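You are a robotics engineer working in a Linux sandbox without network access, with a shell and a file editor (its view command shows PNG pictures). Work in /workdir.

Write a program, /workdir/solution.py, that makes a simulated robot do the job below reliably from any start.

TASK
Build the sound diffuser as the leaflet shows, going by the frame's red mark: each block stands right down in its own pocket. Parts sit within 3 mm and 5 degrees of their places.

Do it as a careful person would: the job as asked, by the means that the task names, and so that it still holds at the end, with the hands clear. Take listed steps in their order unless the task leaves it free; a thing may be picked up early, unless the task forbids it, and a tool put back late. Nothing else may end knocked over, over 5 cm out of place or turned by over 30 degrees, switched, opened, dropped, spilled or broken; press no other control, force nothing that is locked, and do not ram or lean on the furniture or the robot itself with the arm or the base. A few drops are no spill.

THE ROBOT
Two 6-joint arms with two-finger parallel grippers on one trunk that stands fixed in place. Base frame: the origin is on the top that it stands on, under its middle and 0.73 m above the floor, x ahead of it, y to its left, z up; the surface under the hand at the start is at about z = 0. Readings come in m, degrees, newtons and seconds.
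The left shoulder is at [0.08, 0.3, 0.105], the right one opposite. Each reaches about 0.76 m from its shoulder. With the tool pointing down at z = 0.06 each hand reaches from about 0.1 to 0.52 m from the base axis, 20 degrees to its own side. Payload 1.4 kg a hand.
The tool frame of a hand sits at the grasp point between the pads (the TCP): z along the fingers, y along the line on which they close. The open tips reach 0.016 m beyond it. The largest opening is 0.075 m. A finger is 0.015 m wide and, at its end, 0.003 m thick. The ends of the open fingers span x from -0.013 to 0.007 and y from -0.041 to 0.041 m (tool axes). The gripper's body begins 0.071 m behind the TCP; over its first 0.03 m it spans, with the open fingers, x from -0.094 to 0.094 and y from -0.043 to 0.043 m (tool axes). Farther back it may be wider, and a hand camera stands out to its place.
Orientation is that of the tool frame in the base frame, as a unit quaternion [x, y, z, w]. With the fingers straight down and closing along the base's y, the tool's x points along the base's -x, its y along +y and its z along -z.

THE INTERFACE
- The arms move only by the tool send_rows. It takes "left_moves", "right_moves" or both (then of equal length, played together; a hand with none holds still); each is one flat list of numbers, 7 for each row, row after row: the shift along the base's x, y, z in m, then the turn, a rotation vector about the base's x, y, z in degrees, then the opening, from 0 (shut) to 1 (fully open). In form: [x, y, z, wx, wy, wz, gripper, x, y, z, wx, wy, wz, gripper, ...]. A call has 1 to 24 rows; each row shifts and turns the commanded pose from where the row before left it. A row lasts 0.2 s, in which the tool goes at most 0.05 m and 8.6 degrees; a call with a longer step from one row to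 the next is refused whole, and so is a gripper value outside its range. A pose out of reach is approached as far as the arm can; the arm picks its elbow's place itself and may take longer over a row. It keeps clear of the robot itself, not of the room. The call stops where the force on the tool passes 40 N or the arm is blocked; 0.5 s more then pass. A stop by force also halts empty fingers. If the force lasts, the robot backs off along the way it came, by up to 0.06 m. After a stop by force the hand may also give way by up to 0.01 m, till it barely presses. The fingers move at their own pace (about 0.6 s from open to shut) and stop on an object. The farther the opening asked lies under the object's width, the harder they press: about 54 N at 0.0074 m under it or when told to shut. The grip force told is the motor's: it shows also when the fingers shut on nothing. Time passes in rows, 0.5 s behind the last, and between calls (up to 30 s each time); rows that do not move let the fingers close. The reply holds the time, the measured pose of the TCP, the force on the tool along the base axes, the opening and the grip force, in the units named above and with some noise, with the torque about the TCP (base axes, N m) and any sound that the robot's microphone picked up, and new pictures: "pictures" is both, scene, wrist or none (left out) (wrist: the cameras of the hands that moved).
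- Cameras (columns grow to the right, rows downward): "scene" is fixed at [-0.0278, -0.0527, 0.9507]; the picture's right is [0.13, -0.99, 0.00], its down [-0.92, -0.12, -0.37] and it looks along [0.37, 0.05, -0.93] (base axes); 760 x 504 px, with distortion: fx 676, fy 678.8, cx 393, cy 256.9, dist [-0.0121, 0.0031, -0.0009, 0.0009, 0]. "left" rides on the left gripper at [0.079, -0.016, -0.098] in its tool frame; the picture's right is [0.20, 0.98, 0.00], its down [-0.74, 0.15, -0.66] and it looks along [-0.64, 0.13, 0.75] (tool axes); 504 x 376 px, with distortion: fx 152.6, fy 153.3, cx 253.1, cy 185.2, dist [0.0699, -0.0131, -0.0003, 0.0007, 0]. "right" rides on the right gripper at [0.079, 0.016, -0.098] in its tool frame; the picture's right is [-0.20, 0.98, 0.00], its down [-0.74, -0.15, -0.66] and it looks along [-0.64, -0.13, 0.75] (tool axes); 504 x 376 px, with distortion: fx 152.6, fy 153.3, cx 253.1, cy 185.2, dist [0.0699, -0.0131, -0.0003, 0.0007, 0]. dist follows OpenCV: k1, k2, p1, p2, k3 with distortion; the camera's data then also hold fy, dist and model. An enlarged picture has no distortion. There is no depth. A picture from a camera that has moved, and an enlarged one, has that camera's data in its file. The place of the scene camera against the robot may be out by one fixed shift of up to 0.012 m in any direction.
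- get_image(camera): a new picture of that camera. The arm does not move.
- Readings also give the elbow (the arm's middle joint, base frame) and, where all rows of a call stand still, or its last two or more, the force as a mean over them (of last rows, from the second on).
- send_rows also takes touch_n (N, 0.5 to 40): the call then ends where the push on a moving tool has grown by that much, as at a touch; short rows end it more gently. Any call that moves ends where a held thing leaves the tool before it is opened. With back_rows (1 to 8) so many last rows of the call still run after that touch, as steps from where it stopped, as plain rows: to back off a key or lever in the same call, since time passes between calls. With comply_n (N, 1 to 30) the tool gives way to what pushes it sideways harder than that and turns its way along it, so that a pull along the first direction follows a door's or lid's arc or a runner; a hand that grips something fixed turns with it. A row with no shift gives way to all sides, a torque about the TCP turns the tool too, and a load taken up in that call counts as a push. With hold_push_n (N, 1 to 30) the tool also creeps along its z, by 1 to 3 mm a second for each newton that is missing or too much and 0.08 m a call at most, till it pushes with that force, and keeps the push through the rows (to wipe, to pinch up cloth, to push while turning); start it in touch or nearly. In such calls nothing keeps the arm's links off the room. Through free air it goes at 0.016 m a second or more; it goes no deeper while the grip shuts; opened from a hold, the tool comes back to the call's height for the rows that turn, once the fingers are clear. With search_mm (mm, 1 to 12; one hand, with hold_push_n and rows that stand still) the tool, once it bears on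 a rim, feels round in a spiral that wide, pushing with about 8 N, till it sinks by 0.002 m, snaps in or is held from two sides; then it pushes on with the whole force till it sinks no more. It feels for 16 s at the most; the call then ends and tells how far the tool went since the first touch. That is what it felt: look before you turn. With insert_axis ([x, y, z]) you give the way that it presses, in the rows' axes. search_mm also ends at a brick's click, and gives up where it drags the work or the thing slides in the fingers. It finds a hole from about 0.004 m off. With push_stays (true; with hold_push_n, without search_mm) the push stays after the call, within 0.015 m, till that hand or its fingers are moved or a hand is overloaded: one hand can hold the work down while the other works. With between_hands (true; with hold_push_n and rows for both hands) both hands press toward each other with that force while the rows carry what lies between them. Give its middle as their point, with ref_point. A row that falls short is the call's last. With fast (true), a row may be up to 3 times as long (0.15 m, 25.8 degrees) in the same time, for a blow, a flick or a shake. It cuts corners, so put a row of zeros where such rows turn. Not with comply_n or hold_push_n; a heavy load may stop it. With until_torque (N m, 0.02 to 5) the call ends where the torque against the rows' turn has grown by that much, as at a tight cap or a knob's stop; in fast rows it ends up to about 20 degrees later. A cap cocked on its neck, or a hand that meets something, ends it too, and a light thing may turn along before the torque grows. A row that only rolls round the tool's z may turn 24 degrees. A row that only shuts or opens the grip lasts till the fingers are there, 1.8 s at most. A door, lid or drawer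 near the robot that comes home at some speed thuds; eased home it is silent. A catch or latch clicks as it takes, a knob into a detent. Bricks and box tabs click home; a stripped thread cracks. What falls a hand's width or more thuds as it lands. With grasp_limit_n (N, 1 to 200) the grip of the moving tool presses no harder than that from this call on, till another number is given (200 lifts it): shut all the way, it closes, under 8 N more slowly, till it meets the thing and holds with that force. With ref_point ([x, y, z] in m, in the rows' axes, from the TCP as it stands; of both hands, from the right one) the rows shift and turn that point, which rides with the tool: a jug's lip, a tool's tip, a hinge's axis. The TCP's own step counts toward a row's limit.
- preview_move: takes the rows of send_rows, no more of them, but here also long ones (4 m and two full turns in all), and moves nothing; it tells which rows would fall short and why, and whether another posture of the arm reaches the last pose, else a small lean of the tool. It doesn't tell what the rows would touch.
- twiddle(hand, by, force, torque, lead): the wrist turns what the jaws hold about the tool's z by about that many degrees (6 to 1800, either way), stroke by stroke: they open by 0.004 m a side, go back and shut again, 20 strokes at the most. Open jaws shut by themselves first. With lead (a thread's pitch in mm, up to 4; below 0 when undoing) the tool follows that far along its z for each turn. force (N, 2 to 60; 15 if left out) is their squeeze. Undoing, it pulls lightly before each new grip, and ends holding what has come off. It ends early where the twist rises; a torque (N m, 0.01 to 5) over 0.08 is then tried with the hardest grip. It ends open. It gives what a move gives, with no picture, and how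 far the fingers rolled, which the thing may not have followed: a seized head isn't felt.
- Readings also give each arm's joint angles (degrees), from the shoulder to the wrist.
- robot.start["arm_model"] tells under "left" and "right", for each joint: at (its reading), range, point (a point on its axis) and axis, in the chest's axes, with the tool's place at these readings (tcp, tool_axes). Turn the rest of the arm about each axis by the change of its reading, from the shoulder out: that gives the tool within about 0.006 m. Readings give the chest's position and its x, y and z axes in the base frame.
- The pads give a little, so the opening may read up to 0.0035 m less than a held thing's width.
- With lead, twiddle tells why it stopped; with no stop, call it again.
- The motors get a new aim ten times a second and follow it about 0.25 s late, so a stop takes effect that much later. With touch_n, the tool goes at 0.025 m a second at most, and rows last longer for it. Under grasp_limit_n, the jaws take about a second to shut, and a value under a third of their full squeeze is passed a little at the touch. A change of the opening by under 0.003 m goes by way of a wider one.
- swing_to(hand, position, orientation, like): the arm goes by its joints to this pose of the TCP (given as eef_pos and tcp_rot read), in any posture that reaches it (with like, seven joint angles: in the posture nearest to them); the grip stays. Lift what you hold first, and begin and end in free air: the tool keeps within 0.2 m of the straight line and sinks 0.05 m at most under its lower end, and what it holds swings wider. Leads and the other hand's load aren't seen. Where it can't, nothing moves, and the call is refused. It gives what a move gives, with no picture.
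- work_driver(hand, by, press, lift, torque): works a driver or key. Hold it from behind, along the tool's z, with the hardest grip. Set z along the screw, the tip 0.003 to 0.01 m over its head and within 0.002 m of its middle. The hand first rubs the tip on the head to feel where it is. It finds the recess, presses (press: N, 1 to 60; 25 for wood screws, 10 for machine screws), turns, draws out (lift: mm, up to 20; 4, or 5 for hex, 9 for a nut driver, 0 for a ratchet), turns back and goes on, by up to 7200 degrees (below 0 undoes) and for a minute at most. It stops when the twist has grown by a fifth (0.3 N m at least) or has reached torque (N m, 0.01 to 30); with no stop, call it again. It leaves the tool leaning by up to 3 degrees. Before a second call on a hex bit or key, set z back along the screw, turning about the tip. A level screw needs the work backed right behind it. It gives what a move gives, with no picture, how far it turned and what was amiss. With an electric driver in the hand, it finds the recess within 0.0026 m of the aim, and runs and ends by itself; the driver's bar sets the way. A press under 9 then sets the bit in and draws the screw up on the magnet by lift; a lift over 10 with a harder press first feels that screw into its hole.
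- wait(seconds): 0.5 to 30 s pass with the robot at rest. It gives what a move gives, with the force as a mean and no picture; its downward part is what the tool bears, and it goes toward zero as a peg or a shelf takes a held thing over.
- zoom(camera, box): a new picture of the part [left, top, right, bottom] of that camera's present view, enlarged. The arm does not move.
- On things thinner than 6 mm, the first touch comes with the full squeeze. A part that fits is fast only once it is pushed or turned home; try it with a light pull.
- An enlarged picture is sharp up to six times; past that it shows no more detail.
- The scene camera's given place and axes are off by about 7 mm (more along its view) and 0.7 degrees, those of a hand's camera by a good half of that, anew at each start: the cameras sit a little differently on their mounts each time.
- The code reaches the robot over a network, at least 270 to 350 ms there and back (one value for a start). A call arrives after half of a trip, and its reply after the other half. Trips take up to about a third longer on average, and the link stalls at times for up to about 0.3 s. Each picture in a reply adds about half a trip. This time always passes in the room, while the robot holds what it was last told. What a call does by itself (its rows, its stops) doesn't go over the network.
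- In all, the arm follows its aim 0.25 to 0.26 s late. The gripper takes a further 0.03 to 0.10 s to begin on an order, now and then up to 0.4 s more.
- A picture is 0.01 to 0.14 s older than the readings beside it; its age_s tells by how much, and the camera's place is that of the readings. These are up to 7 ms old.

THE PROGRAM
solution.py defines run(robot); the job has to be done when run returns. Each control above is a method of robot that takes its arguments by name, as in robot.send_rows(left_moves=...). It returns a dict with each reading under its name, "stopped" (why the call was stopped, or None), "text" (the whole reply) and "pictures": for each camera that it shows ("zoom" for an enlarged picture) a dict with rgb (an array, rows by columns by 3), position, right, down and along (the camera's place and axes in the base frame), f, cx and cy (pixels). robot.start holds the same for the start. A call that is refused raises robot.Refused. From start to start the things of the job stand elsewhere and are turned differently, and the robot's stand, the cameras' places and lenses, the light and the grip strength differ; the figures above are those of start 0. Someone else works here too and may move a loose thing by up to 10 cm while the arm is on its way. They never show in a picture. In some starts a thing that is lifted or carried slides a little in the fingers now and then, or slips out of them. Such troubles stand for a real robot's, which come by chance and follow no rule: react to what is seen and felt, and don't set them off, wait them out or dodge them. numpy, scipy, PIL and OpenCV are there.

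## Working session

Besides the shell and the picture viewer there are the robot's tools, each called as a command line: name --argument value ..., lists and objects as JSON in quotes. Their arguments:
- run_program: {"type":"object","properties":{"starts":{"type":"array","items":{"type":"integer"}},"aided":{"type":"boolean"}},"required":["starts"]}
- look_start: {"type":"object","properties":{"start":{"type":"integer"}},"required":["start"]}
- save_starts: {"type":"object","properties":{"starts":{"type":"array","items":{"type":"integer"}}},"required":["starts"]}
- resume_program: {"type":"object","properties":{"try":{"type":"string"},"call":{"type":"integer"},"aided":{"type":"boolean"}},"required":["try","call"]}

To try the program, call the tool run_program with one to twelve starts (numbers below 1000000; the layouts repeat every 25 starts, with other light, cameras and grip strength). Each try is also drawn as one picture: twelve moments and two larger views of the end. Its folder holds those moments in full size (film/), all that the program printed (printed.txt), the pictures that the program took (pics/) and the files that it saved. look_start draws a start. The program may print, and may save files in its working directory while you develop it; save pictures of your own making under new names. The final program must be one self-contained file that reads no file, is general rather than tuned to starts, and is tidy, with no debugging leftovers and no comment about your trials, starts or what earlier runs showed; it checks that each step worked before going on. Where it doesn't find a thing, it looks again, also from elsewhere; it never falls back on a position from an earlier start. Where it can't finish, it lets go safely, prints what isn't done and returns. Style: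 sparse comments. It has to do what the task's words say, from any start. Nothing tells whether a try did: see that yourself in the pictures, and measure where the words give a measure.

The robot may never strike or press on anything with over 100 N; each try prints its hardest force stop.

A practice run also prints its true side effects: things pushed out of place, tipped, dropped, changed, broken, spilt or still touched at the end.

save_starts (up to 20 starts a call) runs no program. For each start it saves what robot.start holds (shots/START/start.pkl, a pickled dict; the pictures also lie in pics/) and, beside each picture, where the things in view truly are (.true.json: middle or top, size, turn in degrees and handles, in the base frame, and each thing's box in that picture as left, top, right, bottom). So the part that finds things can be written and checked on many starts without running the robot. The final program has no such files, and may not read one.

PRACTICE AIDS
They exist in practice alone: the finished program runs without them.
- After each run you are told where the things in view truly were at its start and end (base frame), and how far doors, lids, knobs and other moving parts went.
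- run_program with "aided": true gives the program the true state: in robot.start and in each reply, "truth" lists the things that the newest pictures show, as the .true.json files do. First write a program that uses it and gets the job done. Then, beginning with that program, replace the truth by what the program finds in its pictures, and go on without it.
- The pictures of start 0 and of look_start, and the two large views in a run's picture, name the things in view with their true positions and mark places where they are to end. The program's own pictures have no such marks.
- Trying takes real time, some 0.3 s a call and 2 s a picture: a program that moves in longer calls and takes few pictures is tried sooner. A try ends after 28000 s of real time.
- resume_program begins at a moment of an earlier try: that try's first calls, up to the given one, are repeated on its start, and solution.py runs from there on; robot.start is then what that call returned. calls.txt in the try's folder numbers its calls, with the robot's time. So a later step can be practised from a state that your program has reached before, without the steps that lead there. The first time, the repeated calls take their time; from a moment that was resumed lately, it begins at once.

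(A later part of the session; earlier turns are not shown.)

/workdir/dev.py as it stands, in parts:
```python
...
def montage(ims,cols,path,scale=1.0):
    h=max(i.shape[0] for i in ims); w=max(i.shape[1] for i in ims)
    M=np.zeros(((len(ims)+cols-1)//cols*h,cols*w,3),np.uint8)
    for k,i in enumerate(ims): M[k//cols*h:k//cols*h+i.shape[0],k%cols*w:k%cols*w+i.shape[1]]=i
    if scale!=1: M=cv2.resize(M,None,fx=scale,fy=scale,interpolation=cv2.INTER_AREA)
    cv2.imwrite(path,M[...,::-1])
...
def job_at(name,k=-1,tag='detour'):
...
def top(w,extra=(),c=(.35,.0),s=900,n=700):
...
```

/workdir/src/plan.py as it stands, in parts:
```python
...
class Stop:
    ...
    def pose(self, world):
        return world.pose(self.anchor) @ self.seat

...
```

```bash
cd /workdir && cat src/world.py src/find.py src/debug.py
```

```text
# ---------------------------------------------------------------- what is known

SLACK, IN_POCKET = spread(0.25, 0.9), spread([0.2, 0.2, 1], [0.5, 0.5, 0.2])
PARK = {"left": np.array([15, -15, 85, 80, 0, 0]) * RAD, "right": np.array([-15, -15, 85, 80, 0, 0]) * RAD}
SURE, SEEN, GONE, MARGIN = 0.75, 0.45, 0.3, 0.08
HERE = np.eye(4)


class Trouble(Exception):
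    """A step did not work out; the work goes on from a fresh look."""


class Thing:
    """T is the pose in the axes of the parent: the room, a hand's name or the frame."""

    def __init__(self, kind, index):
        self.kind, self.index = kind, index
        self.T, self.parent, self.pocket = HERE, None, None
        self.known = False
        self.score = self.failures = 0


class World:
    """A Kalman filter over the arms' and cameras' errors and the poses of all things."""

    def __init__(self, start):
        self.kin = {h: Kinematics(start["arm_model"][h], np.array(start["chest position"])) for h in HANDS}
        self.reading = {h: read_pose(start, h) for h in HANDS}
        self.eye = {h: inv(self.reading[h]) @ camera_pose(start["pictures"][h]) for h in HANDS}
        self.tint = {camera: table_tint(pic["rgb"]) for camera, pic in start["pictures"].items()}
        self.size = 0
        self.joints, self.base, self.mount, self.slack = ({h: self.claim(n) for h in HANDS} for n in (5, 6, 6, 6))
        self.mount["scene"] = self.claim(6)
        self.frame = Thing(FRAME, self.claim(6))
        self.blocks = [Thing(kind, self.claim(6)) for kind in range(4) for _ in range(4)]
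        self.fingers = {h: Thing(FINGERS, self.claim(6)) for h in HANDS}
        self.leaflets, self.zones = [], []
        self.sightings, self.mishaps = {h: 0 for h in HANDS}, {h: [] for h in HANDS}
        self.x, self.P = np.zeros(self.size), np.zeros((self.size, self.size))
        self.restart(self.mount["scene"], spread(0.8, 10))
        for h in HANDS:
            self.restart(self.joints[h], np.array([0.5, 0.7, 2.5, 2.5, 2.2]) * RAD)
            self.restart(self.base[h], spread(0.8, [9, 7, 6]))
            self.restart(self.mount[h], spread(0.45, [3, 3, 5]))
            self.set(self.fingers[h], np.eye(4), spread(0.4, 0.5), h)

    def claim(self, n):
        self.size += n
        return np.arange(self.size - n, self.size)

    def restart(self, index, sigma):
        self.P[index], self.P[:, index] = 0, 0
        self.P[index, index] = np.square(sigma)

    def loosen(self, thing, sigma):
        self.P[thing.index, thing.index] += np.square(sigma)

    def set(self, thing, T, sigma, parent=None, pocket=None):
        thing.T, thing.parent, thing.known, thing.pocket = T, parent, True, pocket
        self.x[thing.index] = 0
        self.restart(thing.index, sigma)

    def forget(self, thing):
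        """Its last place is kept as a hint for the search."""
        self.set(thing, self.pose(thing), spread(0, 0))
        thing.known = False

    def things(self):
        return [t for t in [self.frame] + self.blocks if t.known]

    def load(self, hand):
        return next((b for b in self.blocks if b.parent == hand), None)

    def parked(self, hand):
        return apart(self.reading[hand], self.kin[hand].forward(PARK[hand]))[0] < 0.03

    def calibrated(self, hand):
        return self.sightings[hand] >= 2

    def foot(self, hand):
        return np.r_[self.kin[hand].base, 0]

    def stand(self, hand):
        return nudged(np.eye(4), self.x[self.base[hand]], self.foot(hand))

    def tool_at(self, hand, q):
        """The true pose of the tool at these motor angles."""
        return self.stand(hand) @ self.kin[hand].forward(q + np.r_[0, self.x[self.joints[hand]]])

    def angles(self, hand, T, room=2 * RAD):
        """The motor angles that bring the tool to T, or None."""
        kin = self.kin[hand]
        q = kin.inverse(inv(self.stand(hand)) @ T)
        q[1:] -= self.x[self.joints[hand]]
        return q if kin.room(q) >= room else None

    def tool(self, hand, reading=None):
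        q = self.kin[hand].inverse(self.reading[hand] if reading is None else reading)
        return nudged(self.tool_at(hand, q), self.x[self.slack[hand]])

    def motor_pose(self, hand, T):
        """The reading at which the tool would truly be at T, near the present posture."""
        q = self.angles(hand, nudged(T, -self.x[self.slack[hand]]), -RAD)
        if q is None:
            raise Trouble("out of reach")
        return self.kin[hand].forward(q)

    def mounted(self, hand):
        return self.eye[hand] @ nudged(np.eye(4), self.x[self.mount[hand]])

    def camera(self, pic):
        if pic.camera == "scene":
            return nudged(pic.told, self.x[self.mount["scene"]])
        return self.tool(pic.camera, pic.reading) @ self.mounted(pic.camera)

    def local(self, thing):
        return nudged(thing.T, self.x[thing.index])

    def pose(self, thing):
        if thing.parent is None:
            return self.local(thing)
        return (self.tool(thing.parent) if thing.parent in HANDS else self.pose(thing.parent)) @ self.local(thing)

    def depends(self, item):
        """The entries of the state that a hand, the scene camera or a thing hangs on."""
        if item is None:
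            return np.zeros(0, int)
        if item in HANDS:
            return np.r_[self.joints[item], self.base[item], self.slack[item], self.mount[item]]
        return self.mount[item] if item == "scene" else np.r_[item.index, self.depends(item.parent)]

    def solids(self, without=()):
        return ([(FINE[t.kind].boxes, self.pose(t)) for t in self.things() if t not in without]
                + [(LEAFLET[None], T) for T in self.leaflets])

    def corners(self, block):
        return apply(self.pose(block), CORNERS * FINE[block.kind].bounds[1])

    def rests(self, kind, T):
        """Whether a block could be at T: in touch with something, but not sunk into it."""
        solids = self.solids()

        def room(pts):
            return min(pts[:, Z].min(), *(box_distance(pts[:, None], S, boxes.transpose(1, 0, 2)).min()
                                          for boxes, S in solids))

        return room(apply(T, np.r_[0.75 * block_points(kind), [[0, 0, 0]]])) > 0 and room(apply(T, block_points(kind))) < 0.007

    def vacant(self, kind):
        taken = [b.pocket for b in self.blocks]
        return [(r, c) for r in range(4) for c in range(4) if PATTERN[r][c] == kind and (r, c) not in taken]

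    def stands_in(self, block, pocket):
        T = inv(self.pose(self.frame) @ pocket_pose(*pocket)) @ self.pose(block)
        return np.linalg.norm(T[:3, 3]) < 0.004 and abs(T[2, 2]) > math.cos(5 * RAD)

    def count_in(self, block):
        """Takes a block that is found in a pocket of its kind as placed."""
        for pocket in self.vacant(block.kind):
            if self.stands_in(block, pocket):
                self.set(block, pocket_pose(*pocket), IN_POCKET, self.frame, pocket)

    def new_posture(self, hand):
        """Forgets the play that the joints had at the last posture."""
        self.x[self.slack[hand]] = 0
        self.restart(self.slack[hand], SLACK)

    def link(self, pic, thing):
        """How the thing seems to turn and shift in the picture with each entry of the state."""
        T, A = self.pose(thing), np.zeros((6, self.size))
        for i in np.union1d(self.depends(pic.camera), self.depends(thing)):
            self.x[i] += 1e-6
            S = pic.T @ inv(self.camera(pic)) @ self.pose(thing)
            self.x[i] -= 1e-6
            D = S[:3, :3] @ T[:3, :3].T
            A[:, i] = np.r_[D[2, 1], D[0, 2], D[1, 0], S[:3, 3] - T[:3, 3]] / 1e-6
        return A

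    def trial(self, pic, thing, P, solids):
        """The score, the share in view, and the state and its doubt after a fit that starts from the doubt P."""
        held, before = thing.parent == pic.camera, self.x.copy()
        for _ in range(2):
            T, A = self.pose(thing), self.link(pic, thing)
            doubt = A @ P @ A.T + 1e-12 * np.eye(6)
            agreement, nudge, H, pull = pic.fit(thing.kind, T, doubt, solids, held)
            score, shown = pic.judge(thing.kind, nudged(T, nudge), solids, held)
            gain = P @ A.T @ np.linalg.inv(np.eye(6) + H @ doubt)
            self.x = self.x + gain @ pull
            pic.T = self.camera(pic)
            if score < GONE or np.abs(nudge / spread(1, 5)).max() < 1:
                break
        x, self.x, P = self.x, before, P - gain @ H @ A @ P
        pic.T = self.camera(pic)
        return agreement, score, shown, x, (P + P.T) / 2

    def sight(self, pic, thing, upsets=(), least=SEEN):
        """Fits the thing to the picture and learns from it; upsets tell how far it may have been shifted.
        True if it is seen, False if it is not there, None if the picture cannot tell."""
        solids = [] if thing.kind == FINGERS else self.solids([thing])
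        pic.T = self.camera(pic)
        glimpse = 0.08 if thing is self.frame else 0.15
        if pic.judge(thing.kind, self.pose(thing), solids, thing.parent == pic.camera)[1] < glimpse:
            return None
        best = self.trial(pic, thing, self.P, solids)
        for upset in upsets:
            if best[0] < SURE:
                P = self.P.copy()
                P[thing.index, thing.index] += np.square(upset)
                other = self.trial(pic, thing, P, solids)
                if other[0] > best[0] + MARGIN and other[1] > max(least + MARGIN, best[1] - 0.02) and other[2] > 0.25:
                    best = other
        _, thing.score, shown, x, P = best
        if thing.score < least or shown < glimpse:
            return False if thing.score < GONE and shown > 0.6 else None
        self.x, self.P = x, P
        pic.T = self.camera(pic)
        return True


def read_pose(reply, hand):
    return pose(Rotation.from_quat(reply[hand + "_tcp_rot"]).as_matrix(), reply[hand + "_eef_pos"])


# ---------------------------------------------------------------- finding things

UPRIGHT, LYING = np.eye(3), turns(Y, math.pi / 2)


def grid(low, high, step):
    return np.stack(np.meshgrid(*map(np.arange, low, high, np.broadcast_to(step, len(low)))), -1).reshape(-1, len(low))


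def turned_at(places, axes):
    """Poses with each of the axes at each of the places."""
    return pose(np.tile(axes, (len(places), 1, 1)), np.repeat(places, len(axes), 0))


def match_many(pic, kind, poses, tolerance):
    parts = [pic.match(COARSE[kind], poses[k:k + 1500], tolerance) for k in range(0, len(poses), 1500)]
    return np.concatenate(parts, 1) if parts else np.zeros((2, 0))


def peaks(poses, score, least, count, spacing):
    """The best poses, no two of them close together."""
    found = []
    while len(found) < count and len(score) and score.max() > least:
        found.append(poses[score.argmax()])
        score = score * (np.linalg.norm(poses[:, :3, 3] - found[-1][:3, 3], axis=1) > spacing)
    return found


def frame_guesses(pic, least=0.2):
    """Poses of the frame that put its mark on something red and fit the picture."""
    places = grid([0.0, -0.8, RIM], [0.6, 0.8, RIM + 1e-3], 0.004)
    like, in_view = pic.colour_at(places, RED)
    places = places[(like > 0.5) & in_view]
    places = places[RANDOM.permutation(len(places))[:250]]
    poses = turned_at(places, turns(Z, np.arange(0, 360, 5) * RAD)) @ pose(None, [(INNER + OUTER) / 2, 0, -RIM])
    score, shown = match_many(pic, FRAME, poses, 0.008)
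    return peaks(poses, score * np.minimum(1, shown / 0.6), least, 4, 0.03)


def support(pictures, kind, T, solids):
    """A function that tells for nudges of T how well all the pictures together bear them out."""
    shape, views = COARSE[kind], []
    for pic in pictures:
        if pic.match(shape, T[None], 0.005)[1][0] > 0.05:
            views.append((pic, pic.unhidden(apply(T, shape.points), solids)))

    def score(xs, tolerance):
        poses = nudge_all(T, xs)
        total, weight = np.zeros(len(xs)), np.full(len(xs), 0.3)
        for pic, clear in views:
            good, shown = pic.match(shape, poses, max(tolerance, 0.002), clear)
            w = shown ** 2 * (0.3 + good)
            total, weight = total + w * good, weight + w
        return total / weight

    return score


def refine(pictures, kind, T, solids, step, tolerance):
    score = support(pictures, kind, T, solids)
    T = nudged(T, home_in(score, np.r_[np.zeros((1, 6)), RANDOM.normal(size=(60, 6)) * step], step, tolerance, 5))
    return support(pictures, kind, T, solids)(np.zeros((1, 6)), 0.002)[0], T


def find_leaflets(pictures, middle):
    """Sheets that lean back behind the frame: paper inside their lower and side edges, none outside."""
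    lower, sides = grid([-0.19], [0.2], 0.038)[:, 0], grid([0.02], [0.2], 0.035)[:, 0]
    points = []
    for sign, d in ((1, 0.004), (1, 0.012), (1, 0.03), (-1, -0.004), (-1, -0.012), (-1, -0.03)):
        points += [(min(d, 0) * 0.9, y, max(d, d / 2), sign) for y in lower]
        points += [(0, side * (0.21 - d), z, sign) for z in sides for side in (1, -1)]
    points = np.array(points)

    def score(poses):
        pts, total = points[:, :3] @ poses[:, :3, :3].transpose(0, 2, 1) + poses[:, None, :3, 3], 0
        for pic in pictures:
            paper, in_view = pic.colour_at(pts, PAPER)
            table = pic.colour_at(pts, TABLE)[0]
            total += (in_view * np.where(points[:, 3] > 0, paper - 2 * table, table / 2 - paper)).mean(1)
        return total

    places = grid([middle[0] + 0.05, middle[1] - 0.8, 0], [0.7, middle[1] + 0.8, 1e-3], [0.008, 0.016, 1])
    poses = turned_at(places, turns(Y, np.array([LEAFLET_LEAN])))
    step, found = spread([0, 0, 1.5], [5, 10, 0]), []
    for T in peaks(poses, score(poses), 0.03, 4, 0.42):
        T = nudged(T, home_in(lambda xs, _: score(nudge_all(T, xs)), np.zeros((8, 6)), step, 0))
        found.append((score(T[None])[0], T))
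    return found


def block_guesses(pic, kind, places, axes, solids):
    """The likeliest poses of a block in one picture, from these middles and turns."""
    around = np.r_[[[0, 0, 0]], 0.009 * AXES, -0.009 * AXES]
    like, in_view = pic.colour_at(places[:, None] + around, kind)
    places = places[in_view[:, 0] & ((like * in_view).sum(1) > 0.55 * in_view.sum(1))]
    places = places[pic.unhidden(places, solids)]
    poses = turned_at(places, axes)
    score, shown = match_many(pic, kind, poses, 0.004)
    return peaks(poses, score * np.minimum(1, shown / 0.6), 0.35, 5, 0.02)


def table_fits(pictures, kind, lying, y, solids):
    """Scores and poses of blocks that stand, or lie, on the table round y."""
    z = SIDE / 2 if lying else LENGTHS[kind] / 2
    axes = turns(Z, np.arange(0, 180 if lying else 90, 15) * RAD) @ (LYING if lying else UPRIGHT)
    places, guesses = grid([-0.05, y - 0.48, z], [0.7, y + 0.48, z + 1e-3], 0.005), []
    for pic in pictures:
        for T in block_guesses(pic, kind, places, axes, solids):
            if all(apart(T, S)[0] > 0.008 for S in guesses):
                guesses.append(T)
    return [refine(pictures, kind, T, solids, spread([0, 0, 6], [3, 3, 0]), 0.004) for T in guesses]


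def pocket_fits(pictures, kind, frame, solids):
    """Scores and poses of blocks that stand in any of the pockets."""
    poses = frame @ pose(None, grid([-1.5 * PITCH] * 2 + [FLOOR + LENGTHS[kind] / 2], [2 * PITCH] * 3, [PITCH, PITCH, 1]))
    return [refine(pictures, kind, T, solids, spread([0, 0, 1], [1, 1, 0]), 0.003) for T in poses
            if support(pictures, kind, T, solids)(np.zeros((1, 6)), 0.004)[0] > 0.4]


def loose_fits(pictures, kind, near, solids):
    """Scores and poses of blocks that have come to rest in any way, where the pictures agree on their colour."""
    places = grid([near[0] - 0.22, near[1] - 0.22, 0.015], [near[0] + 0.22, near[1] + 0.22, 0.16], 0.007)
    places = places[sum(np.prod(pic.colour_at(places, kind), 0) for pic in pictures) > 0.8]
    for boxes, T in solids:
        places = places[box_distance(places, T, boxes[0]) > 0.008]
    votes = np.zeros(len(places))
    for pic in pictures:
        like, in_view = pic.colour_at(places, kind)
        votes += (in_view & pic.unhidden(places, solids)) * np.minimum(like - 0.45, 0.25)
    places, votes = places[votes > 0.25], votes[votes > 0.25]
    tree = KDTree(places)
    mass = np.array([votes[i].sum() for i in tree.query_ball_point(places, 0.02)])
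    fits = []
    for T in peaks(pose(None, places), mass, 5, 4, 0.03):
        xs = np.c_[Rotation.random(3000, RANDOM).as_rotvec(), RANDOM.normal(size=(3000, 3)) * 0.006]
        score = support(pictures, kind, T, [])
        for S in nudge_all(T, xs[np.argsort(-score(xs, 0.008))[:6]]):
            S = refine(pictures, kind, S, solids, spread(8, 5), 0.007)[1]
            fits.append(refine(pictures, kind, S, solids, spread(3, 2), 0.003))
    return fits


# ---- dev only
import pickle as _pk, time as _tm, traceback as _tb, copy as _cp
_LOG = []; _TXT = []; _run = run; _print = print
def print(*a): say('PRINT', *a)
def say(*a): _TXT.append(' '.join(str(x) for x in a))
def _r(v, k=1000, n=1): return np.round(np.asarray(v) * k, n).tolist()
def _wrap(cls, name, after=None, before=None):
    f = getattr(cls, name)
    def g(self, *a, **k):
        if before: before(self, *a, **k)
        try: r = f(self, *a, **k)
        except Trouble as e:
            if not getattr(e, 'said', 0): say('!! Trouble in', name, e); e.said = 1
            raise
        if after: after(self, r, *a, **k)
        return r
    setattr(cls, name, g)
class _Spy:
    def __init__(s, r): s.r = r; s.start = r.start; s.Refused = r.Refused; s.n = 0; s.truth = None; s.time = 0
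    def __getattr__(s, name):
        def f(**k):
            r = getattr(s.r, name)(**k); s.n += 1; s.time = r.get('time', s.time)
            if r.get('truth'): s.truth = r['truth']
            d = {a: b for a, b in r.items() if a != 'pictures'}
            for c, p in (r.get('pictures') or {}).items():
                d['pic'] = dict(p, rgb=cv2.imencode('.jpg', np.ascontiguousarray(p['rgb']), [cv2.IMWRITE_JPEG_QUALITY, 97, cv2.IMWRITE_JPEG_SAMPLING_FACTOR, cv2.IMWRITE_JPEG_SAMPLING_FACTOR_444])[1])
            _LOG.append(('call', s.n, name, k, d))
            return r
        return f
def _name(w, t): return 'frame' if t is w.frame else 'fingers' if t.kind == FINGERS else f'b{w.blocks.index(t)}'
def _snap(w): return dict(x=w.x.copy(), P=w.P.astype('f4'), things=[(t.T, 'frame' if t.parent is w.frame else t.parent, t.known, t.pocket) for t in [w.frame] + w.blocks], leaflets=list(w.leaflets), zones=list(w.zones), reading=dict(w.reading), sightings=dict(w.sightings))
_S = {}
def _b_sight(w, pic, t, *a, **k): _S['trials'] = []; _S['rel'] = inv(w.camera(pic)) @ w.pose(t)
def _a_sight(w, r, pic, t, *a, **k):
    C = w.camera(pic); T = w.pose(t); B = C @ _S['rel']
    if r is False or t.parent in HANDS or t is w.frame or (r and (t.score < .6 or apart(T, B)[0] > .0025)): say('      see', _name(w, t), r, *_S['trials'], _r(T[:3, 3] - B[:3, 3]), _r(rotvec(T[:3, :3] @ B[:3, :3].T), 1 / RAD))
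_wrap(World, 'sight', _a_sight, _b_sight)
def _foot(w):
    for b in w.blocks:
        if b.known and b.parent in HANDS and w.frame.known:
            T = inv(w.pose(w.frame)) @ w.pose(b); p = apply(T, [0, 0, -np.sign(T[2, 2]) * LENGTHS[b.kind] / 2])
            if np.abs(p[:2]).max() < .1: return f'foot {_r([wrap(p[0] - PITCH / 2, PITCH), wrap(p[1] - PITCH / 2, PITCH), p[2] - FLOOR], n=2)} tilt {_r(T[:2, 2], 1 / RAD)} yaw {wrap(yaw_of(T), math.pi / 2) / RAD:.1f}'
    return ''
def _a_send(a, r, hand, poses, **k):
    kin = a.world.kin[hand]; qa = kin.inverse(poses[-1])
    _LOG.append(('send', a.robot.n, hand, qa, a.q(hand), r))
    say(f'  #{a.robot.n} t{a.robot.time:.0f}', hand[0], len(poses), k or '', 'TOUCH' if r and 'changed by as much' in r else (r or '')[:110], 'tcp', _r(a.world.tool(hand)[:3, 3], n=0), 'miss', _r(a.world.reading[hand][:3, 3] - poses[-1][:3, 3]), 'F', a.reply[hand + '_ft_force'], 'gap', a.gap(hand), _foot(a.world))
_wrap(Arms, 'send', _a_send)
def _a_look(a, r, hand, pts):
    _LOG.append(('look', a.robot.n, hand, _snap(a.world), a.gap(hand))); say(f'  #{a.robot.n} look', hand[0], 'f', round(r.f), 'drift', _r(a.world.reading[hand][:3, 3] - read_pose(a.reply, hand)[:3, 3]))
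_wrap(Arms, 'look', _a_look)
def _b_pick(j, hand, s, *a):
    _LOG.append(('pick', j.arms.robot.n, hand, _snap(j.world)))
    say('PICK', hand, _name(j.world, s.anchor), _r(s.pose(j.world)[:3, 3], n=0), 'lean', round(math.degrees(math.atan2(s.hold[0, 2], -s.hold[2, 2]))), 'q', _r(s.q, 1 / RAD, 0), 'cost', round(s.cost, 1), f'cpu {_tm.process_time():.0f}')
_wrap(Job, 'pick', None, _b_pick)
_wrap(Job, 'place', None, lambda j, hand, s, *a: say('PLACE', s.pocket or _r(s.pose(j.world)[:3, 3], n=0), 'q', _r(s.q, 1 / RAD, 0), 'cost', round(s.cost, 1)))
_wrap(Job, 'sight_load', lambda j, r, hand, *a: say('    =>', _foot(j.world), 'held', _r(j.world.local(j.world.load(hand))[:3, 3])))
def _a_seated(w, r, b, pocket):
    T = inv(w.pose(w.frame) @ pocket_pose(*pocket)) @ w.pose(b)
    if b.pocket or r: say('SEATED', _name(w, b), r, _r(T[:3, 3]), _r(T[:2, 2], 1 / RAD))
_wrap(World, 'stands_in', _a_seated)
def _a_trial(w, r, *a): _S['trials'].append(f'{r[0]:.2f}/{r[1]:.2f}')
_wrap(World, 'trial', _a_trial)
class _Late(Exception): pass
_T0 = _tm.time(); _LIMIT = 1800
def _b_step(j):
    if _tm.time() - _T0 > _LIMIT: raise _Late()
_wrap(Job, 'step', None, _b_step)
def _b_detour(j, blocks):
    _LOG.append(('detour', j.arms.robot.n, None, _snap(j.world), j.spots, j.bare)); say('DETOUR', [(_name(j.world, b), _r(j.world.pose(b)[:3, 3], n=0)) for b in blocks])
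_wrap(Job, 'detour', lambda j, r, *a: say('   detour', r and _name(j.world, r[1].anchor)), _b_detour)
_wrap(Lookout, 'search', None, lambda j, pics, near=None, *a: say('SEARCH', near))
_wrap(Lookout, 'find_frame', None, lambda j, *a: say('FIND FRAME', a))
_wrap(World, 'forget', None, lambda w, t: say('FORGET', _name(w, t), _r(w.pose(t)[:3, 3], n=0)))
_wrap(Lookout, 'find_blocks', lambda j, r, *a, **k: say('FOUND', sum(b.known for b in j.world.blocks), 'leaflets', [_r(T[:2, 3], n=0) for T in j.world.leaflets]))
_wrap(Lookout, 'travel')
_init = Lookout.__init__
def _i(s, r): _init(s, r); _S['job'] = s
Lookout.__init__ = _i
def run(robot):
    spy = _Spy(robot); t = _tm.time()
    try: _run(spy)
    except Exception: say(_tb.format_exc()); _print(_tb.format_exc()[-200:])
    w = _S['job'].world
    _LOG.append(('end', spy.n, None, _snap(w)))
    _print('seated', sum(bool(b.pocket) for b in w.blocks), 'calls', spy.n, 'sim', spy.time, 'real', round(_tm.time() - t), 'cpu', round(_tm.process_time()), 'troubles', [l[6:60] for l in _TXT if l.startswith('PRINT')][:5])
    open('log.txt', 'w').write('\n'.join(_TXT) + '\n')
    _pk.dump((robot.start, _LOG), open('log.pkl', 'wb'))
```

```bash
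cd /workdir && cat dev.py; cat t52.py; cat tro.sh; cat build.sh; ls runs | tail -30
```

```text
# dev: everything but the job
import pickle, json, time, glob, sys
for _f in ('kin','model','see','world','find','plan','move','job'): exec(compile(open(f'/workdir/src/{_f}.py').read(),_f,'exec'))
np.set_printoptions(precision=3,suppress=True,linewidth=220)
KN={'short block':0,'medium block':1,'long block':2,'extra long block':3,'diffuser frame':4}
def bodies_of(things):
    return [(KN[t['name']],pose(turns(Z,(t['yaw']+90)*RAD),[*t['centre'][:2],0 if 'frame' in t['name'] else t['centre'][2]])) for t in things if t['name'] in KN]
def montage(ims,cols,path,scale=1.0):
    h=max(i.shape[0] for i in ims); w=max(i.shape[1] for i in ims)
    M=np.zeros(((len(ims)+cols-1)//cols*h,cols*w,3),np.uint8)
    for k,i in enumerate(ims): M[k//cols*h:k//cols*h+i.shape[0],k%cols*w:k%cols*w+i.shape[1]]=i
    if scale!=1: M=cv2.resize(M,None,fx=scale,fy=scale,interpolation=cv2.INTER_AREA)
    cv2.imwrite(path,M[...,::-1])
def draw(P,bodies,z=1,mask=True):
    im=cv2.resize(P.rgb,None,fx=z,fy=z,interpolation=cv2.INTER_CUBIC)
    if mask: cv2.drawContours(im,cv2.findContours(cv2.resize(P.usable.astype('u1'),None,fx=z,fy=z),cv2.RETR_LIST,cv2.CHAIN_APPROX_NONE)[0],-1,(255,0,255),1)
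    sol=[(FINE[k].boxes,T) for k,T in bodies]
    for k,T in bodies:
        pts=apply(T,FINE[k].at); px,d=P.project(pts[P.unhidden(pts,sol)])
        for u in px[(d>.02)&(np.abs(px).max(1)<2000)]: cv2.circle(im,tuple(int(v) for v in ((u+.5)*z-.5)*16),10,(0,255,0) if k<5 else (0,0,255),-1,cv2.LINE_AA,4)
    return im
def mkpic(w,h,p,reading,gap):
    return Picture(p,h,w.tint[h]) if h=='scene' else Picture(p,h,w.tint[h],reading,inv(w.mounted(h)),gap)
def load_run(name):
    st,L=pickle.load(open(f'/workdir/runs/{name}/log.pkl','rb'))
    return st,L
def restore(st,snap):
    w=World(st); w.x=snap['x'].copy(); w.P=snap['P'].astype(float); w.P=(w.P+w.P.T)/2; w.leaflets=snap['leaflets']; w.zones=snap['zones']; w.reading=dict(snap['reading']); w.sightings=dict(snap['sightings'])
    for t,(T,par,known,pocket) in zip([w.frame]+w.blocks,snap['things']):
        t.T,t.parent,t.known,t.pocket=T,w.frame if par=='frame' else par,known,pocket
    return w
def rawpic(L,n):
    p=dict([l for l in L if l[0]=='call' and l[1]==n][0][4]['pic']); p['rgb']=cv2.imdecode(p['rgb'],1); return p
def at_look(st,L,n):
    l=[l for l in L if l[0]=='look' and l[1]==n][0]; w=restore(st,l[3]); P=mkpic(w,l[2],rawpic(L,n),w.reading[l[2]],l[4]); P.T=w.camera(P); return w,P
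def bodies(w): return [(t.kind,w.pose(t)) for t in w.things()]
def truth0(st,L):
    tr={}
    for t in st.get('truth') or []: tr[(t['name'],*np.round(t['centre'],2))]=t
    for l in L:
        if l[0]=='pick': break
        if l[0]=='call':
            for t in l[4].get('truth') or []: tr[(t['name'],*np.round(t['centre'],2))]=t
    return bodies_of(tr.values())
def job_at(name,k=-1,tag='detour'):
    st,L=load_run(name); l=[l for l in L if l[0]==tag][k]; w=restore(st,l[3])
    j=Job.__new__(Job); j.world=w; j.eyes=[]
    d=[l for l in L if l[0]=='detour']
    if d: j.spots,j.bare=d[0][4],d[0][5]
    class A:
        world=w
        def allows(s,h,c): return Planner(w,h,OPEN_GAP).own_room(np.array(c)).min()>0
        def q(s,h): return w.kin[h].inverse(w.reading[h])
    j.arms=A(); return j,w,st,L
def top(w,extra=(),c=(.35,.0),s=900,n=700):
    im=np.full((n,n,3),255,np.uint8)
    def P(p): return np.c_[n/2-(p[:,1]-c[1])*s,n/2-(p[:,0]-c[0])*s].astype(np.int32)
    cols=[(220,200,120),(0,140,140),(230,110,20),(90,50,20),(60,60,60)]
    for T,b in [(T,LEAFLET) for T in w.leaflets]:
        q=apply(T,(b[0]+b[1])/2+CORNERS*(b[1]-b[0])/2); cv2.polylines(im,[cv2.convexHull(P(q[q[:,2]>-.01]))],1,(150,150,255),1)
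    for t in w.things():
        b=FINE[t.kind].bounds; cv2.fillConvexPoly(im,cv2.convexHull(P(apply(w.pose(t),(b[0]+b[1])/2+CORNERS*(b[1]-b[0])/2))),cols[t.kind])
    for h in HANDS: cv2.circle(im,tuple(P(w.foot(h)[None])[0].tolist()),int(.036*s),(0,0,0),1)
    for pts in extra:
        for u,z in zip(P(pts),pts[:,2]): cv2.circle(im,tuple(u.tolist()),1,(255,int(np.clip(z*1500,0,255)),255) if z>.04 else (255,0,0),-1)
    return im
exec(open('dev.py').read())
rng=np.random.default_rng(0)
def opt(f,lo,hi,n=3000):
    lo,hi=np.array(lo,float),np.array(hi,float); X=rng.uniform(lo,hi,(n,len(lo)))
    for k in range(4):
        v=f(X); i=np.argsort(-v)[:12]; best=X[i]; X=np.clip(np.r_[best,np.repeat(best,30,0)+rng.normal(size=(360,len(lo)))*(hi-lo)*.07*.7**k],lo,hi)
    return v[i[0]],best[0]
for s in (3,11,14,22,24,7):
    j,w,st,L=job_at(f'014_start{s}',0,'pick') if s in (24,7) else job_at(f'014_start{s}'); h='left'
    w.reading['right']=w.kin['right'].forward(PARK['right'])
    b=max(w.blocks[:4],key=lambda b:w.pose(b)[0,3]); T=w.pose(b); print('start',s,T[:3,3],[S[:2,3] for S in w.leaflets])
    def room(tools,gap):
        qs=[w.angles(h,S,4*RAD) for S in tools]; ok=np.array([q is not None for q in qs]); v=np.full(len(qs),-1.)
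        pl=Planner(w,h,gap,None,w.blocks); v[ok]=pl.clearance([q for q in qs if q is not None]); return v
    def axes(x): return turns(Z,x[0]*RAD)@turns(X,x[2]*RAD)@tool_axes(0,x[1]*RAD)
    def press(X): return room([pose(axes(x),T[:3,3]+[x[3]/1000,x[4]/1000,.016]-axes(x)@[0,0,.016]) for x in X],0.)
    v,x=opt(press,[-120,-40,-35,-10,-8],[120,60,35,10,8]); print('   press',round(v*1000,1),x.round())
    for tm,ym in ((0,0),(15,0),(25,0),(15,20),(25,20)):
        res=[]
        for r in range(4):
            def pinch(X):
                tools=[T@QUARTERS[r]@pose(axes(x),np.array([x[3]/1000,0,.015-x[4]/1000-.021*abs(math.tan(x[2]*RAD))])-axes(x)@[-.003,0,.014]) for x in X]
                return room(tools,.05+.006*(tm>0)+.006*(ym>0))
            try: res.append(opt(pinch,[-ym,-40,-tm,-13,7],[ym,60,tm,13,14],600))
            except Exception as e: pass
        v,x=max(res,key=lambda a:a[0]); print('   pinch',tm,ym,round(v*1000,1),x.round())
#!/bin/bash
for d in runs/$1_start*; do echo "== $d: $(grep -c '^PICK' $d/log.txt) picks, $(grep -c "'touch_n': 8" $d/log.txt) descents; $(grep '^PRINT' $d/log.txt | cut -c7-90 | sed 's/row [0-9]* ([a-z]* hand)//; s/the block //' | sort | uniq -c | sort -rn | awk '{$1=$1};1' | tr '\n' ';')"; done
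#!/bin/bash
cd /workdir
cat src/{kin,model,see,world,find,plan,move,job}.py > solution.py
[ "$1" = final ] || cat src/debug.py >> solution.py
python3 -c "import ast;ast.parse(open('/workdir/solution.py').read())" && wc -l solution.py
007_start40
007_start7
008_start2
009_start5
010_start5
011_start10
011_start4
011_start5
011_start8
012_start0
012_start1
012_start10
012_start18
012_start4
012_start5
012_start6
012_start8
013_start2
014_start0
014_start11
014_start12
014_start14
014_start2
014_start22
014_start24
014_start3
014_start4
014_start5
014_start7
014_start8
```

```bash
cd /workdir && cat src/see.py
```

```text
# ---------------------------------------------------------------- pictures

TURNS = 8
# Log colours as brightness, red against green and green against blue; and weighted for finding edges.
TONES = np.array([[1 / 3, 1 / 3, 1 / 3], [1, -1, 0], [0, 1, -1]], np.float32)
EDGE_MIX = np.array([[0.33, 0.45, 0.22], [1.2, -1.2, 0], [0, 0.7, -0.7]], np.float32)
# Each material's tones against the table's, lit and shaded, with their spread.
MATERIALS = {CREAM: [((0.3, -0.06, -0.04), (0.25, 0.04, 0.06)), ((-0.35, 0.02, 0.06), (0.35, 0.05, 0.08))],
             TEAL: [((-0.26, -0.7, -0.3), (0.3, 0.12, 0.08)), ((-0.8, -0.6, -0.22), (0.4, 0.15, 0.08))],
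             ORANGE: [((-0.2, 0.35, 0.3), (0.3, 0.06, 0.11)), ((-0.66, 0.4, 0.47), (0.4, 0.06, 0.12))],
             BROWN: [((-0.55, 0.1, -0.08), (0.3, 0.04, 0.08)), ((-1.0, 0.17, 0.04), (0.35, 0.045, 0.1))],
             BLACK: [((-0.5, -0.12, -0.25), (0.3, 0.05, 0.07)), ((-1.1, -0.07, -0.18), (0.3, 0.06, 0.08))],
             RED: [((-0.23, 0.79, -0.22), (0.3, 0.15, 0.1))],
             PAPER: [((0.4, -0.13, -0.23), (0.25, 0.04, 0.05))],
             TABLE: [((-0.05, 0, 0), (0.3, 0.03, 0.05))]}


def spread(degrees, mm):
    return np.r_[np.broadcast_to(degrees, 3) * RAD, np.broadcast_to(mm, 3) / 1000]


FIT_FLOOR = np.diag(spread(0.08, 0.12) ** 2)


def camera_pose(pic):
    axes = np.c_[pic["right"], pic["down"], pic["along"]]
    return pose(Rotation.from_matrix(axes).as_matrix(), pic["position"])


def log_colours(rgb):
    return np.log(cv2.GaussianBlur(np.asarray(rgb, np.float32), (0, 0), 0.9) + 12)


def table_tint(rgb):
    """The tint of the wooden table in a wide picture."""
    tones = log_colours(rgb).reshape(-1, 3) @ TONES[1:].T
    tint = np.array([0.22, 0.37])
    for width in (0.15, 0.08, 0.06):
        wood = (np.abs(tones - tint) < [0.8 * width, width]).all(1)
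        if wood.any():
            tint = np.median(tones[wood], 0)
    return tint


def home_in(score, starts, step, tolerance, rounds=7):
    """A random search for the best nudges, ever narrower and stricter."""
    xs = starts
    for k in range(rounds):
        best = xs[np.argsort(-score(xs, tolerance * 0.7 ** k))[:8]]
        xs = np.r_[best, np.repeat(best, 16, 0) + RANDOM.normal(size=(16 * len(best), 6)) * step * 0.7 ** k]
    return best[0]


class Picture:
    """An undistorted picture; T is the camera's pose as far as it is known."""

    def __init__(self, pic, camera, tint, reading=None, tool=None, gap=None):
        self.camera, self.reading = camera, reading
        self.told = self.T = camera_pose(pic)
        self.f, self.centre = pic["f"], np.array([pic["cx"], pic["cy"]])
        rgb = np.asarray(pic["rgb"], np.uint8)
        self.size = np.array(rgb.shape[1::-1])
        usable = np.ones(rgb.shape[:2], np.uint8)
        if pic.get("dist") is not None:
            lens = np.array([[self.f, 0, pic["cx"]], [0, pic.get("fy", self.f), pic["cy"]], [0, 0, 1]])
            ideal = lens.copy()
            ideal[1, 1] = self.f
            maps = cv2.initUndistortRectifyMap(lens, np.array(pic["dist"], float), None, ideal,
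                                               rgb.shape[1::-1], cv2.CV_32FC1)
            rgb = cv2.remap(rgb, *maps, cv2.INTER_CUBIC, borderMode=cv2.BORDER_REPLICATE)
            usable = cv2.remap(usable, *maps, cv2.INTER_NEAREST)
        self.rgb = rgb
        self.inside = cv2.erode(usable, np.ones((5, 5), np.uint8), borderValue=0) > 0
        self.usable = self.inside if tool is None else self.inside & ~self.hand_mask(self.T @ tool, gap)
        self.linear = cv2.GaussianBlur((rgb.astype(np.float32) / 255) ** 2.2, (0, 0), 0.7)
        self.log = log_colours(rgb)
        self.colours = self.colour_maps(tint)
        self.edge_maps = {}

    def hand_mask(self, tool, gap):
        mask = np.zeros(self.size[::-1], np.uint8)
        parts = [finger_corners(gap, s)[k:k + 8] for s in (1, -1) for k in range(0, 4 * len(FINGER) - 4, 4)]
        parts.append(CORNERS * [0.052, 0.064, 0.02] + [-0.046, 0, -0.085])
        parts.append(CORNERS * [0.03, 0.03, 0.03] + [-0.044, 0, -0.12])
        for part in parts:
            px = self.project(apply(tool, part))[0]
            cv2.fillConvexPoly(mask, cv2.convexHull(np.clip(px, -5e3, 5e3).astype(np.int32)), 1)
        return cv2.distanceTransform(1 - mask, cv2.DIST_L2, 3) < 0.02 * self.f

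    def colour_maps(self, tint):
        """How much each pixel looks like each material, from 0 to 1, at half the size."""
        tones = self.log[::2, ::2] @ TONES.T - np.r_[0, tint].astype(np.float32)
        wood = (np.abs(tones[..., 1:]) < [0.035, 0.06]).all(2)
        tones[..., 0] -= np.median(tones[wood, 0]) if wood.mean() > 0.04 else np.percentile(tones[..., 0], 90) - 0.2
        maps = np.zeros((TABLE + 1,) + wood.shape, np.float32)
        for material, kinds in MATERIALS.items():
            off = np.min([(((tones - np.float32(mean)) / np.float32(sigma)) ** 2).sum(2) for mean, sigma in kinds], 0)
            maps[material] = 1 / (1 + (off / 7) ** 2)
        return maps

    def project(self, pts):
        """Pixels and depths of points of the base frame."""
        c = (pts - self.T[:3, 3]) @ self.T[:3, :3]
        depth = np.maximum(c[..., 2], 1e-3)
        return c[..., :2] * (self.f / depth[..., None]) + self.centre, depth

    def cells(self, px):
        px = np.clip(px + 0.5, 0, self.size - 1).astype(np.int32)
        return px[..., 1], px[..., 0]

    def colour_at(self, pts, colour, held=False):
        """How much the points look like the colour, and whether they are in view."""
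        rows, cols = self.cells(self.project(pts)[0])
        return self.colours[colour, rows // 2, cols // 2], (self.inside if held else self.usable)[rows, cols]

    def flow(self, px, depth, direction):
        """How a point's pixel moves when the point goes along the direction."""
        d = direction @ self.T[:3, :3]
        return (self.f * d[..., :2] - (px - self.centre) * d[..., 2:]) / depth[..., None]

    def edges(self, level):
        """Edge strength from 0 to 255 for each direction, widened by about 2 ** level pixels."""
        if level not in self.edge_maps:
            maps = self.edges(0) if level else self.sharp_edges()
            width = 2 ** level + 1 if level else 3
            maps = [cv2.dilate(m, np.ones((width, width), np.uint8)) for m in maps]
            self.edge_maps[level] = np.array([cv2.GaussianBlur(m, (0, 0), 0.3 * width) for m in maps] if level else maps)
        return self.edge_maps[level]

    def sharp_edges(self):
        mix = cv2.transform(self.log, EDGE_MIX)
        gx, gy = cv2.Sobel(mix, -1, 1, 0) / 8, cv2.Sobel(mix, -1, 0, 1) / 8
        xx, yy, xy = (cv2.GaussianBlur(m.sum(2), (0, 0), 0.7) for m in (gx * gx, gy * gy, gx * gy))
        span = np.hypot(xx - yy, 2 * xy) + 1e-9
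        size = np.sqrt(span)
        ridge = size / cv2.dilate(size, np.ones((3, 3), np.uint8))
        strength = np.clip((size - cv2.blur(size, (9, 9)) / 2) / 0.02 - 0.3, 0, 1) * ridge ** 2
        agree = [((yy - xx) * math.cos(a) - 2 * xy * math.sin(a)) / span for a in np.arange(TURNS) * 2 * math.pi / TURNS]
        return [(255 * strength * np.clip(3 * a - 1.6, 0, 1)).astype(np.uint8) for a in agree]

    def unhidden(self, pts, solids):
        clear = np.ones(len(pts), bool)
        for boxes, T in solids:
            clear[clear] = ~hidden_by(boxes, T, self.T[:3, 3], pts[clear])
        return clear

    def match(self, shape, poses, tolerance, clear=True, held=False):
        """For many poses at once: how well edges and colours bear each out, and how much of it shows."""
        R, p, n = poses[:, :3, :3].transpose(0, 2, 1), poses[:, None, :3, 3], len(shape.at)
        clear = np.broadcast_to(clear, len(shape.points))
        eye = (self.T[:3, 3] - p) @ poses[:, :3, :3]
        front1, front2 = ((eye @ m.T)[:, 0] > (m * shape.at).sum(1) for m in (shape.n1, shape.n2))
        px, depth = self.project(shape.at @ R + p)
        cells = self.cells(px)
        tangent = self.flow(px, depth, shape.along @ R)
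        turn = np.rint(np.arctan2(tangent[..., 1], tangent[..., 0]) * TURNS / math.pi).astype(int) % TURNS
        weight = ((front1 ^ front2) + 0.4 * (front1 & front2 & shape.crease)) * shape.share
        weight *= np.sqrt(np.abs(tangent).sum(2) * depth / self.f).clip(0, 1)
        seen = weight * (self.inside if held else self.usable)[cells] * clear[:n]
        scale = self.f * (seen / depth).sum() / (seen.sum() + 1e-9)
        level = int(np.clip(round(math.log2(tolerance * scale + 1e-9)), 0, 5))
        edge = (self.edges(level)[(turn,) + cells] * seen).sum(1) / 255 / (seen.sum(1) + 1e-9)
        like, in_view = self.colour_at(shape.face_at @ R + p, shape.face_colour, held)
        facing = (eye @ shape.face_normal.T)[:, 0] - (shape.face_normal * shape.face_at).sum(1)
        faces = np.clip(facing / np.linalg.norm(eye, axis=2), 0, 1) * in_view * clear[n:]
        colour = (like * faces).sum(1) / (faces.sum(1) + 1e-3)
        return edge * colour, seen.sum(1) / (weight.sum(1) + 1e-9)

    def judge(self, kind, T, solids, held=False):
        shape = FINE[kind]
        score, shown = self.match(shape, T[None], 0.0012, self.unhidden(apply(T, shape.points), solids), held)
        return score[0], shown[0]

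    def fit(self, kind, T, doubt, solids, held=False):
        """How well the edges agree, the nudge of T that fits best within the doubt, and what they tell of it."""
        shape, prior, starts = COARSE[kind], np.linalg.inv(doubt), [np.zeros(6)]
        sigma = np.sqrt(np.diag(doubt))
        loose = max(sigma[3:].max(), sigma[:3].max() * shape.radius)
        if loose * self.f / np.linalg.norm(T[:3, 3] - self.T[:3, 3]) > 1.2:
            clear = self.unhidden(apply(T, shape.points), solids)

            def score(xs, tolerance):
                good, shown = self.match(shape, nudge_all(T, xs), tolerance, clear, held)
                return good * np.minimum(1, 0.5 + 2 * shown) - 0.003 * (xs @ prior * xs).sum(1)

            for _ in range(3 if held else 1):
                xs = RANDOM.multivariate_normal(starts[0], 1.7 * doubt, int(np.clip(loose * 1e5, 200, 3000)))
                starts.append(home_in(score, xs, np.minimum(0.6 * sigma, spread(2.5, 7)), min(loose, 0.01)))
        return max((self.settle(kind, T, x, prior, solids, held) for x in starts), key=lambda fit: fit[0])

    def settle(self, kind, T, x, prior, solids, held):
        for reach in (8, 6) * held + (4, 3, 2, 1.5, 1.5):
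            S = nudged(T, x)
            rows, offset, found, due, line = self.measure(kind, S, solids + [(FINE[kind].boxes, S)], reach, held)
            due = due / np.maximum(1, np.bincount(line, due * found)[line] / 3)
            w = found * due / (1 + (offset / (0.4 * reach)) ** 2) ** 1.5 / 0.4 ** 2
            H = rows.T * w @ rows
            H, g = np.split(np.linalg.solve(np.eye(6) + H @ FIT_FLOOR, np.c_[H, rows.T @ (w * offset)]), [6], 1)
            pull = g[:, 0] + H @ x
            x = np.linalg.solve(prior + H, pull)
        due = due / np.maximum(1, np.bincount(line, due)[line] / 3)
        agreement = (found * due) @ np.exp(-offset ** 2) / (due.sum() + 1)
        return agreement - 0.003 * x @ prior @ x, x, H, pull

    def measure(self, kind, T, solids, reach, held):
        """Finds the shape's edges near where they are expected: how they move with a nudge, and how far off they are."""
        shape = FINE[kind]
        eye = apply(inv(T), self.T[:3, 3]) - shape.at
        eye /= np.linalg.norm(eye, axis=1)[:, None]
        f1, f2 = (eye * shape.n1).sum(1), (eye * shape.n2).sum(1)
        outline = (f1 * f2 < 0) & (np.maximum(f1, f2) > 0.03)
        crease = (np.minimum(f1, f2) > 0.12) & shape.crease
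        # A rounded edge shows where the line of sight grazes it; a crease shows at its middle.
        a, b = (np.where(outline, np.abs(f), 1)[:, None] for f in (f2, f1))
        inset = shape.n1 + shape.n2 - (a * shape.n1 + b * shape.n2) / (np.hypot(a, b) + 1e-9)
        pts = apply(T, shape.at - ROUNDING * shape.crease[:, None] * inset)
        px, depth = self.project(pts)
        i = np.flatnonzero((outline | crease) & (self.inside if held else self.usable)[self.cells(px)] & (depth > 0.02))
        i = i[self.unhidden(apply(T, shape.at[i]), solids)]
        if len(i) < 4:
            return np.zeros((0, 6)), *np.zeros((3, 0)), np.zeros(0, int)
        pts, px, depth = pts[i], px[i], depth[i]
        tangent = self.flow(px, depth, shape.along[i] @ T[:3, :3].T)
        length = np.linalg.norm(tangent, axis=1)
        tangent /= length[:, None] + 1e-9
        normal = tangent[:, ::-1] * [1, -1]
        outward = self.flow(px, depth, (shape.n1[i] + shape.n2[i]) @ T[:3, :3].T)
        normal *= np.where((outward * normal).sum(1) < 0, -1, 1)[:, None]

        steps = np.arange(-2 * math.ceil(reach) - 14, 2 * math.ceil(reach) + 15) / 2
        line = px[:, None] + normal[:, None] * steps[:, None]

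        def profile(image):
            return sum(cv2.remap(image, (line + k * tangent[:, None]).astype(np.float32), None, cv2.INTER_LINEAR,
                                 borderMode=cv2.BORDER_REPLICATE) for k in (-1.5, 0, 1.5)) / 3

        logs, linear = profile(self.log), profile(self.linear)
        change = (logs[:, 2:] - logs[:, :-2]) @ EDGE_MIX.T
        size = np.linalg.norm(change, axis=2)
        colour = shape.colour[i]
        size[(colour == STRIP)[:, None] & (change[..., 0] > 0)] = 0
        size[(colour == BLACK)[:, None] & (change[..., 0] < 0)] = 0
        peak = np.zeros_like(size)
        peak[:, 1:-1] = size[:, 1:-1] * (size[:, 1:-1] >= np.maximum(size[:, :-2], size[:, 2:]))
        peak[:, np.abs(steps[1:-1]) > reach + 0.5] = 0
        merit = peak / (peak + 0.08) * np.exp(-0.5 * (steps[1:-1] / (0.7 * reach)) ** 2)
        k = np.clip(merit.argmax(1), 4, size.shape[1] - 5)
        rows = np.arange(len(i))[:, None]
        strength = peak[rows[:, 0], k]

        # The edge lies where the light, not its logarithm, changes fastest.
        near = k[:, None] + np.arange(-4, 5)
        slope = (linear[:, 2:] - linear[:, :-2])[rows, near]
        scale = linear[rows, near + 1].mean(1, keepdims=True) + 0.004
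        slope = (slope * slope[:, 4:5] / scale ** 2).sum(2)
        j = slope[:, 1:-1].argmax(1)[:, None] + 1
        before, top, after = slope[rows, j + [-1, 0, 1]].T
        offset = steps[1:-1][near[rows, j][:, 0]] + 0.25 * np.clip(
            (before - after) / np.minimum(before - 2 * top + after, -1e-12), -1, 1)

        width = ROUNDING * self.f / depth
        mass = size ** 2 * (np.abs(steps[1:-1] - offset[:, None]) < (1.5 + width)[:, None]) + 1e-12
        offset = np.where(outline[i], offset, mass @ steps[1:-1] / mass.sum(1))

        due = np.where(outline[i], 1, 0.6 / (1 + (width / 1.5) ** 2))
        due *= np.minimum(1, length * 0.004 / 3) * np.where(self.usable[self.cells(px)] | (kind == FINGERS), 1, 0.25)
        pull = np.c_[normal * self.f, -(normal * (px - self.centre)).sum(1)] / depth[:, None] @ self.T[:3, :3].T
        found = np.clip(strength / 0.04 - 0.4, 0, 1)
        return np.c_[np.cross(pts - T[:3, 3], pull), pull], offset, found, due, shape.line[i]
```

```bash
cd /workdir && cat > t53.py <<'E'
exec(open('dev.py').read())
ims=[]
for s in (3,11,14,22,0,2):
    j,w,st,L=job_at(f'014_start{s}')
    im=top(w,c=(.3,w.pose(w.frame)[1,3]),s=620,n=520); cv2.putText(im,str(s),(5,20),0,.7,(0,0,0),2); ims.append(im)
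montage(ims,3,'m.png')
E
python3 t53.py; grep -n -B12 -A6 'met something' runs/014_start3/log.txt | cut -c1-220
```

```text
39-      see b7 True 0.80/0.82 [-2.2, 1.5, -1.0] [0.2, 0.3, 0.1]
40-FOUND 16 leaflets [[512.0, 16.0], [460.0, 544.0]]
41-PICK right b1 [119.0, 170.0, 15.0] lean 10 q [82.0, 48.0, 55.0, 66.0, 3.0, 43.0] cost 0.0 cpu 14
42-  #30 t88 r 17   tcp [111.0, 165.0, 92.0] miss [-3.4, -1.0, -1.2] F [1.3, 4.4, 2.6] gap 0.055 
43-  #31 look r f 319 drift [0.1, 0.5, -0.2]
44-      see b1 True 0.70/0.86 0.71/0.87 [3.1, -0.1, 2.1] [0.1, -0.1, -0.0]
45-      see frame None [-0.0, 0.0, 0.0] [-0.0, -0.0, -0.0]
46-  #32 t89 r 3   tcp [113.0, 166.0, 60.0] miss [-2.0, 0.3, -3.8] F [0.6, 4.9, 1.0] gap 0.055 
47-  #33 look r f 670 drift [0.1, 0.6, -0.1]
48-      see b1 True 0.56/0.88 0.56/0.89 [2.7, 0.2, 2.1] [0.0, 0.1, -0.2]
49-      see frame None [0.0, -0.0, 0.0] [-0.0, -0.0, -0.0]
50-  #34 t91 r 2 {'touch_n': 12} out of reach tcp [111.0, 166.0, 58.0] miss [-3.7, -0.5, 14.1] F [-0.2, 2.7, 1.0] gap 0.055 
51:!! Trouble in pick the fingers have met something
52:PRINT short block: the fingers have met something
53-  #35 t92 r 3   tcp [111.0, 166.0, 58.0] miss [0.0, 0.0, 0.0] F [0.9, 2.3, 1.2] gap 0.055 
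54-  #36 t94 r 8   tcp [111.0, 165.0, 121.0] miss [0.4, -0.3, 3.2] F [-0.8, -6.0, -2.3] gap 0.055 
55-PICK right b2 [185.0, -82.0, 15.0] lean 0 q [53.0, 5.0, 120.0, 53.0, -3.0, 46.0] cost 0.9 cpu 15
56-  #37 t98 r 12   tcp [178.0, -86.0, 96.0] miss [-1.3, -2.5, 3.1] F [0.3, 0.4, 1.1] gap 0.055 
57-  #38 look r f 292 drift [0.1, 0.4, 0.2]
58-      see frame True 0.70/0.80 0.70/0.80 [-0.2, -0.5, 0.5] [0.1, -0.0, -0.1]
```

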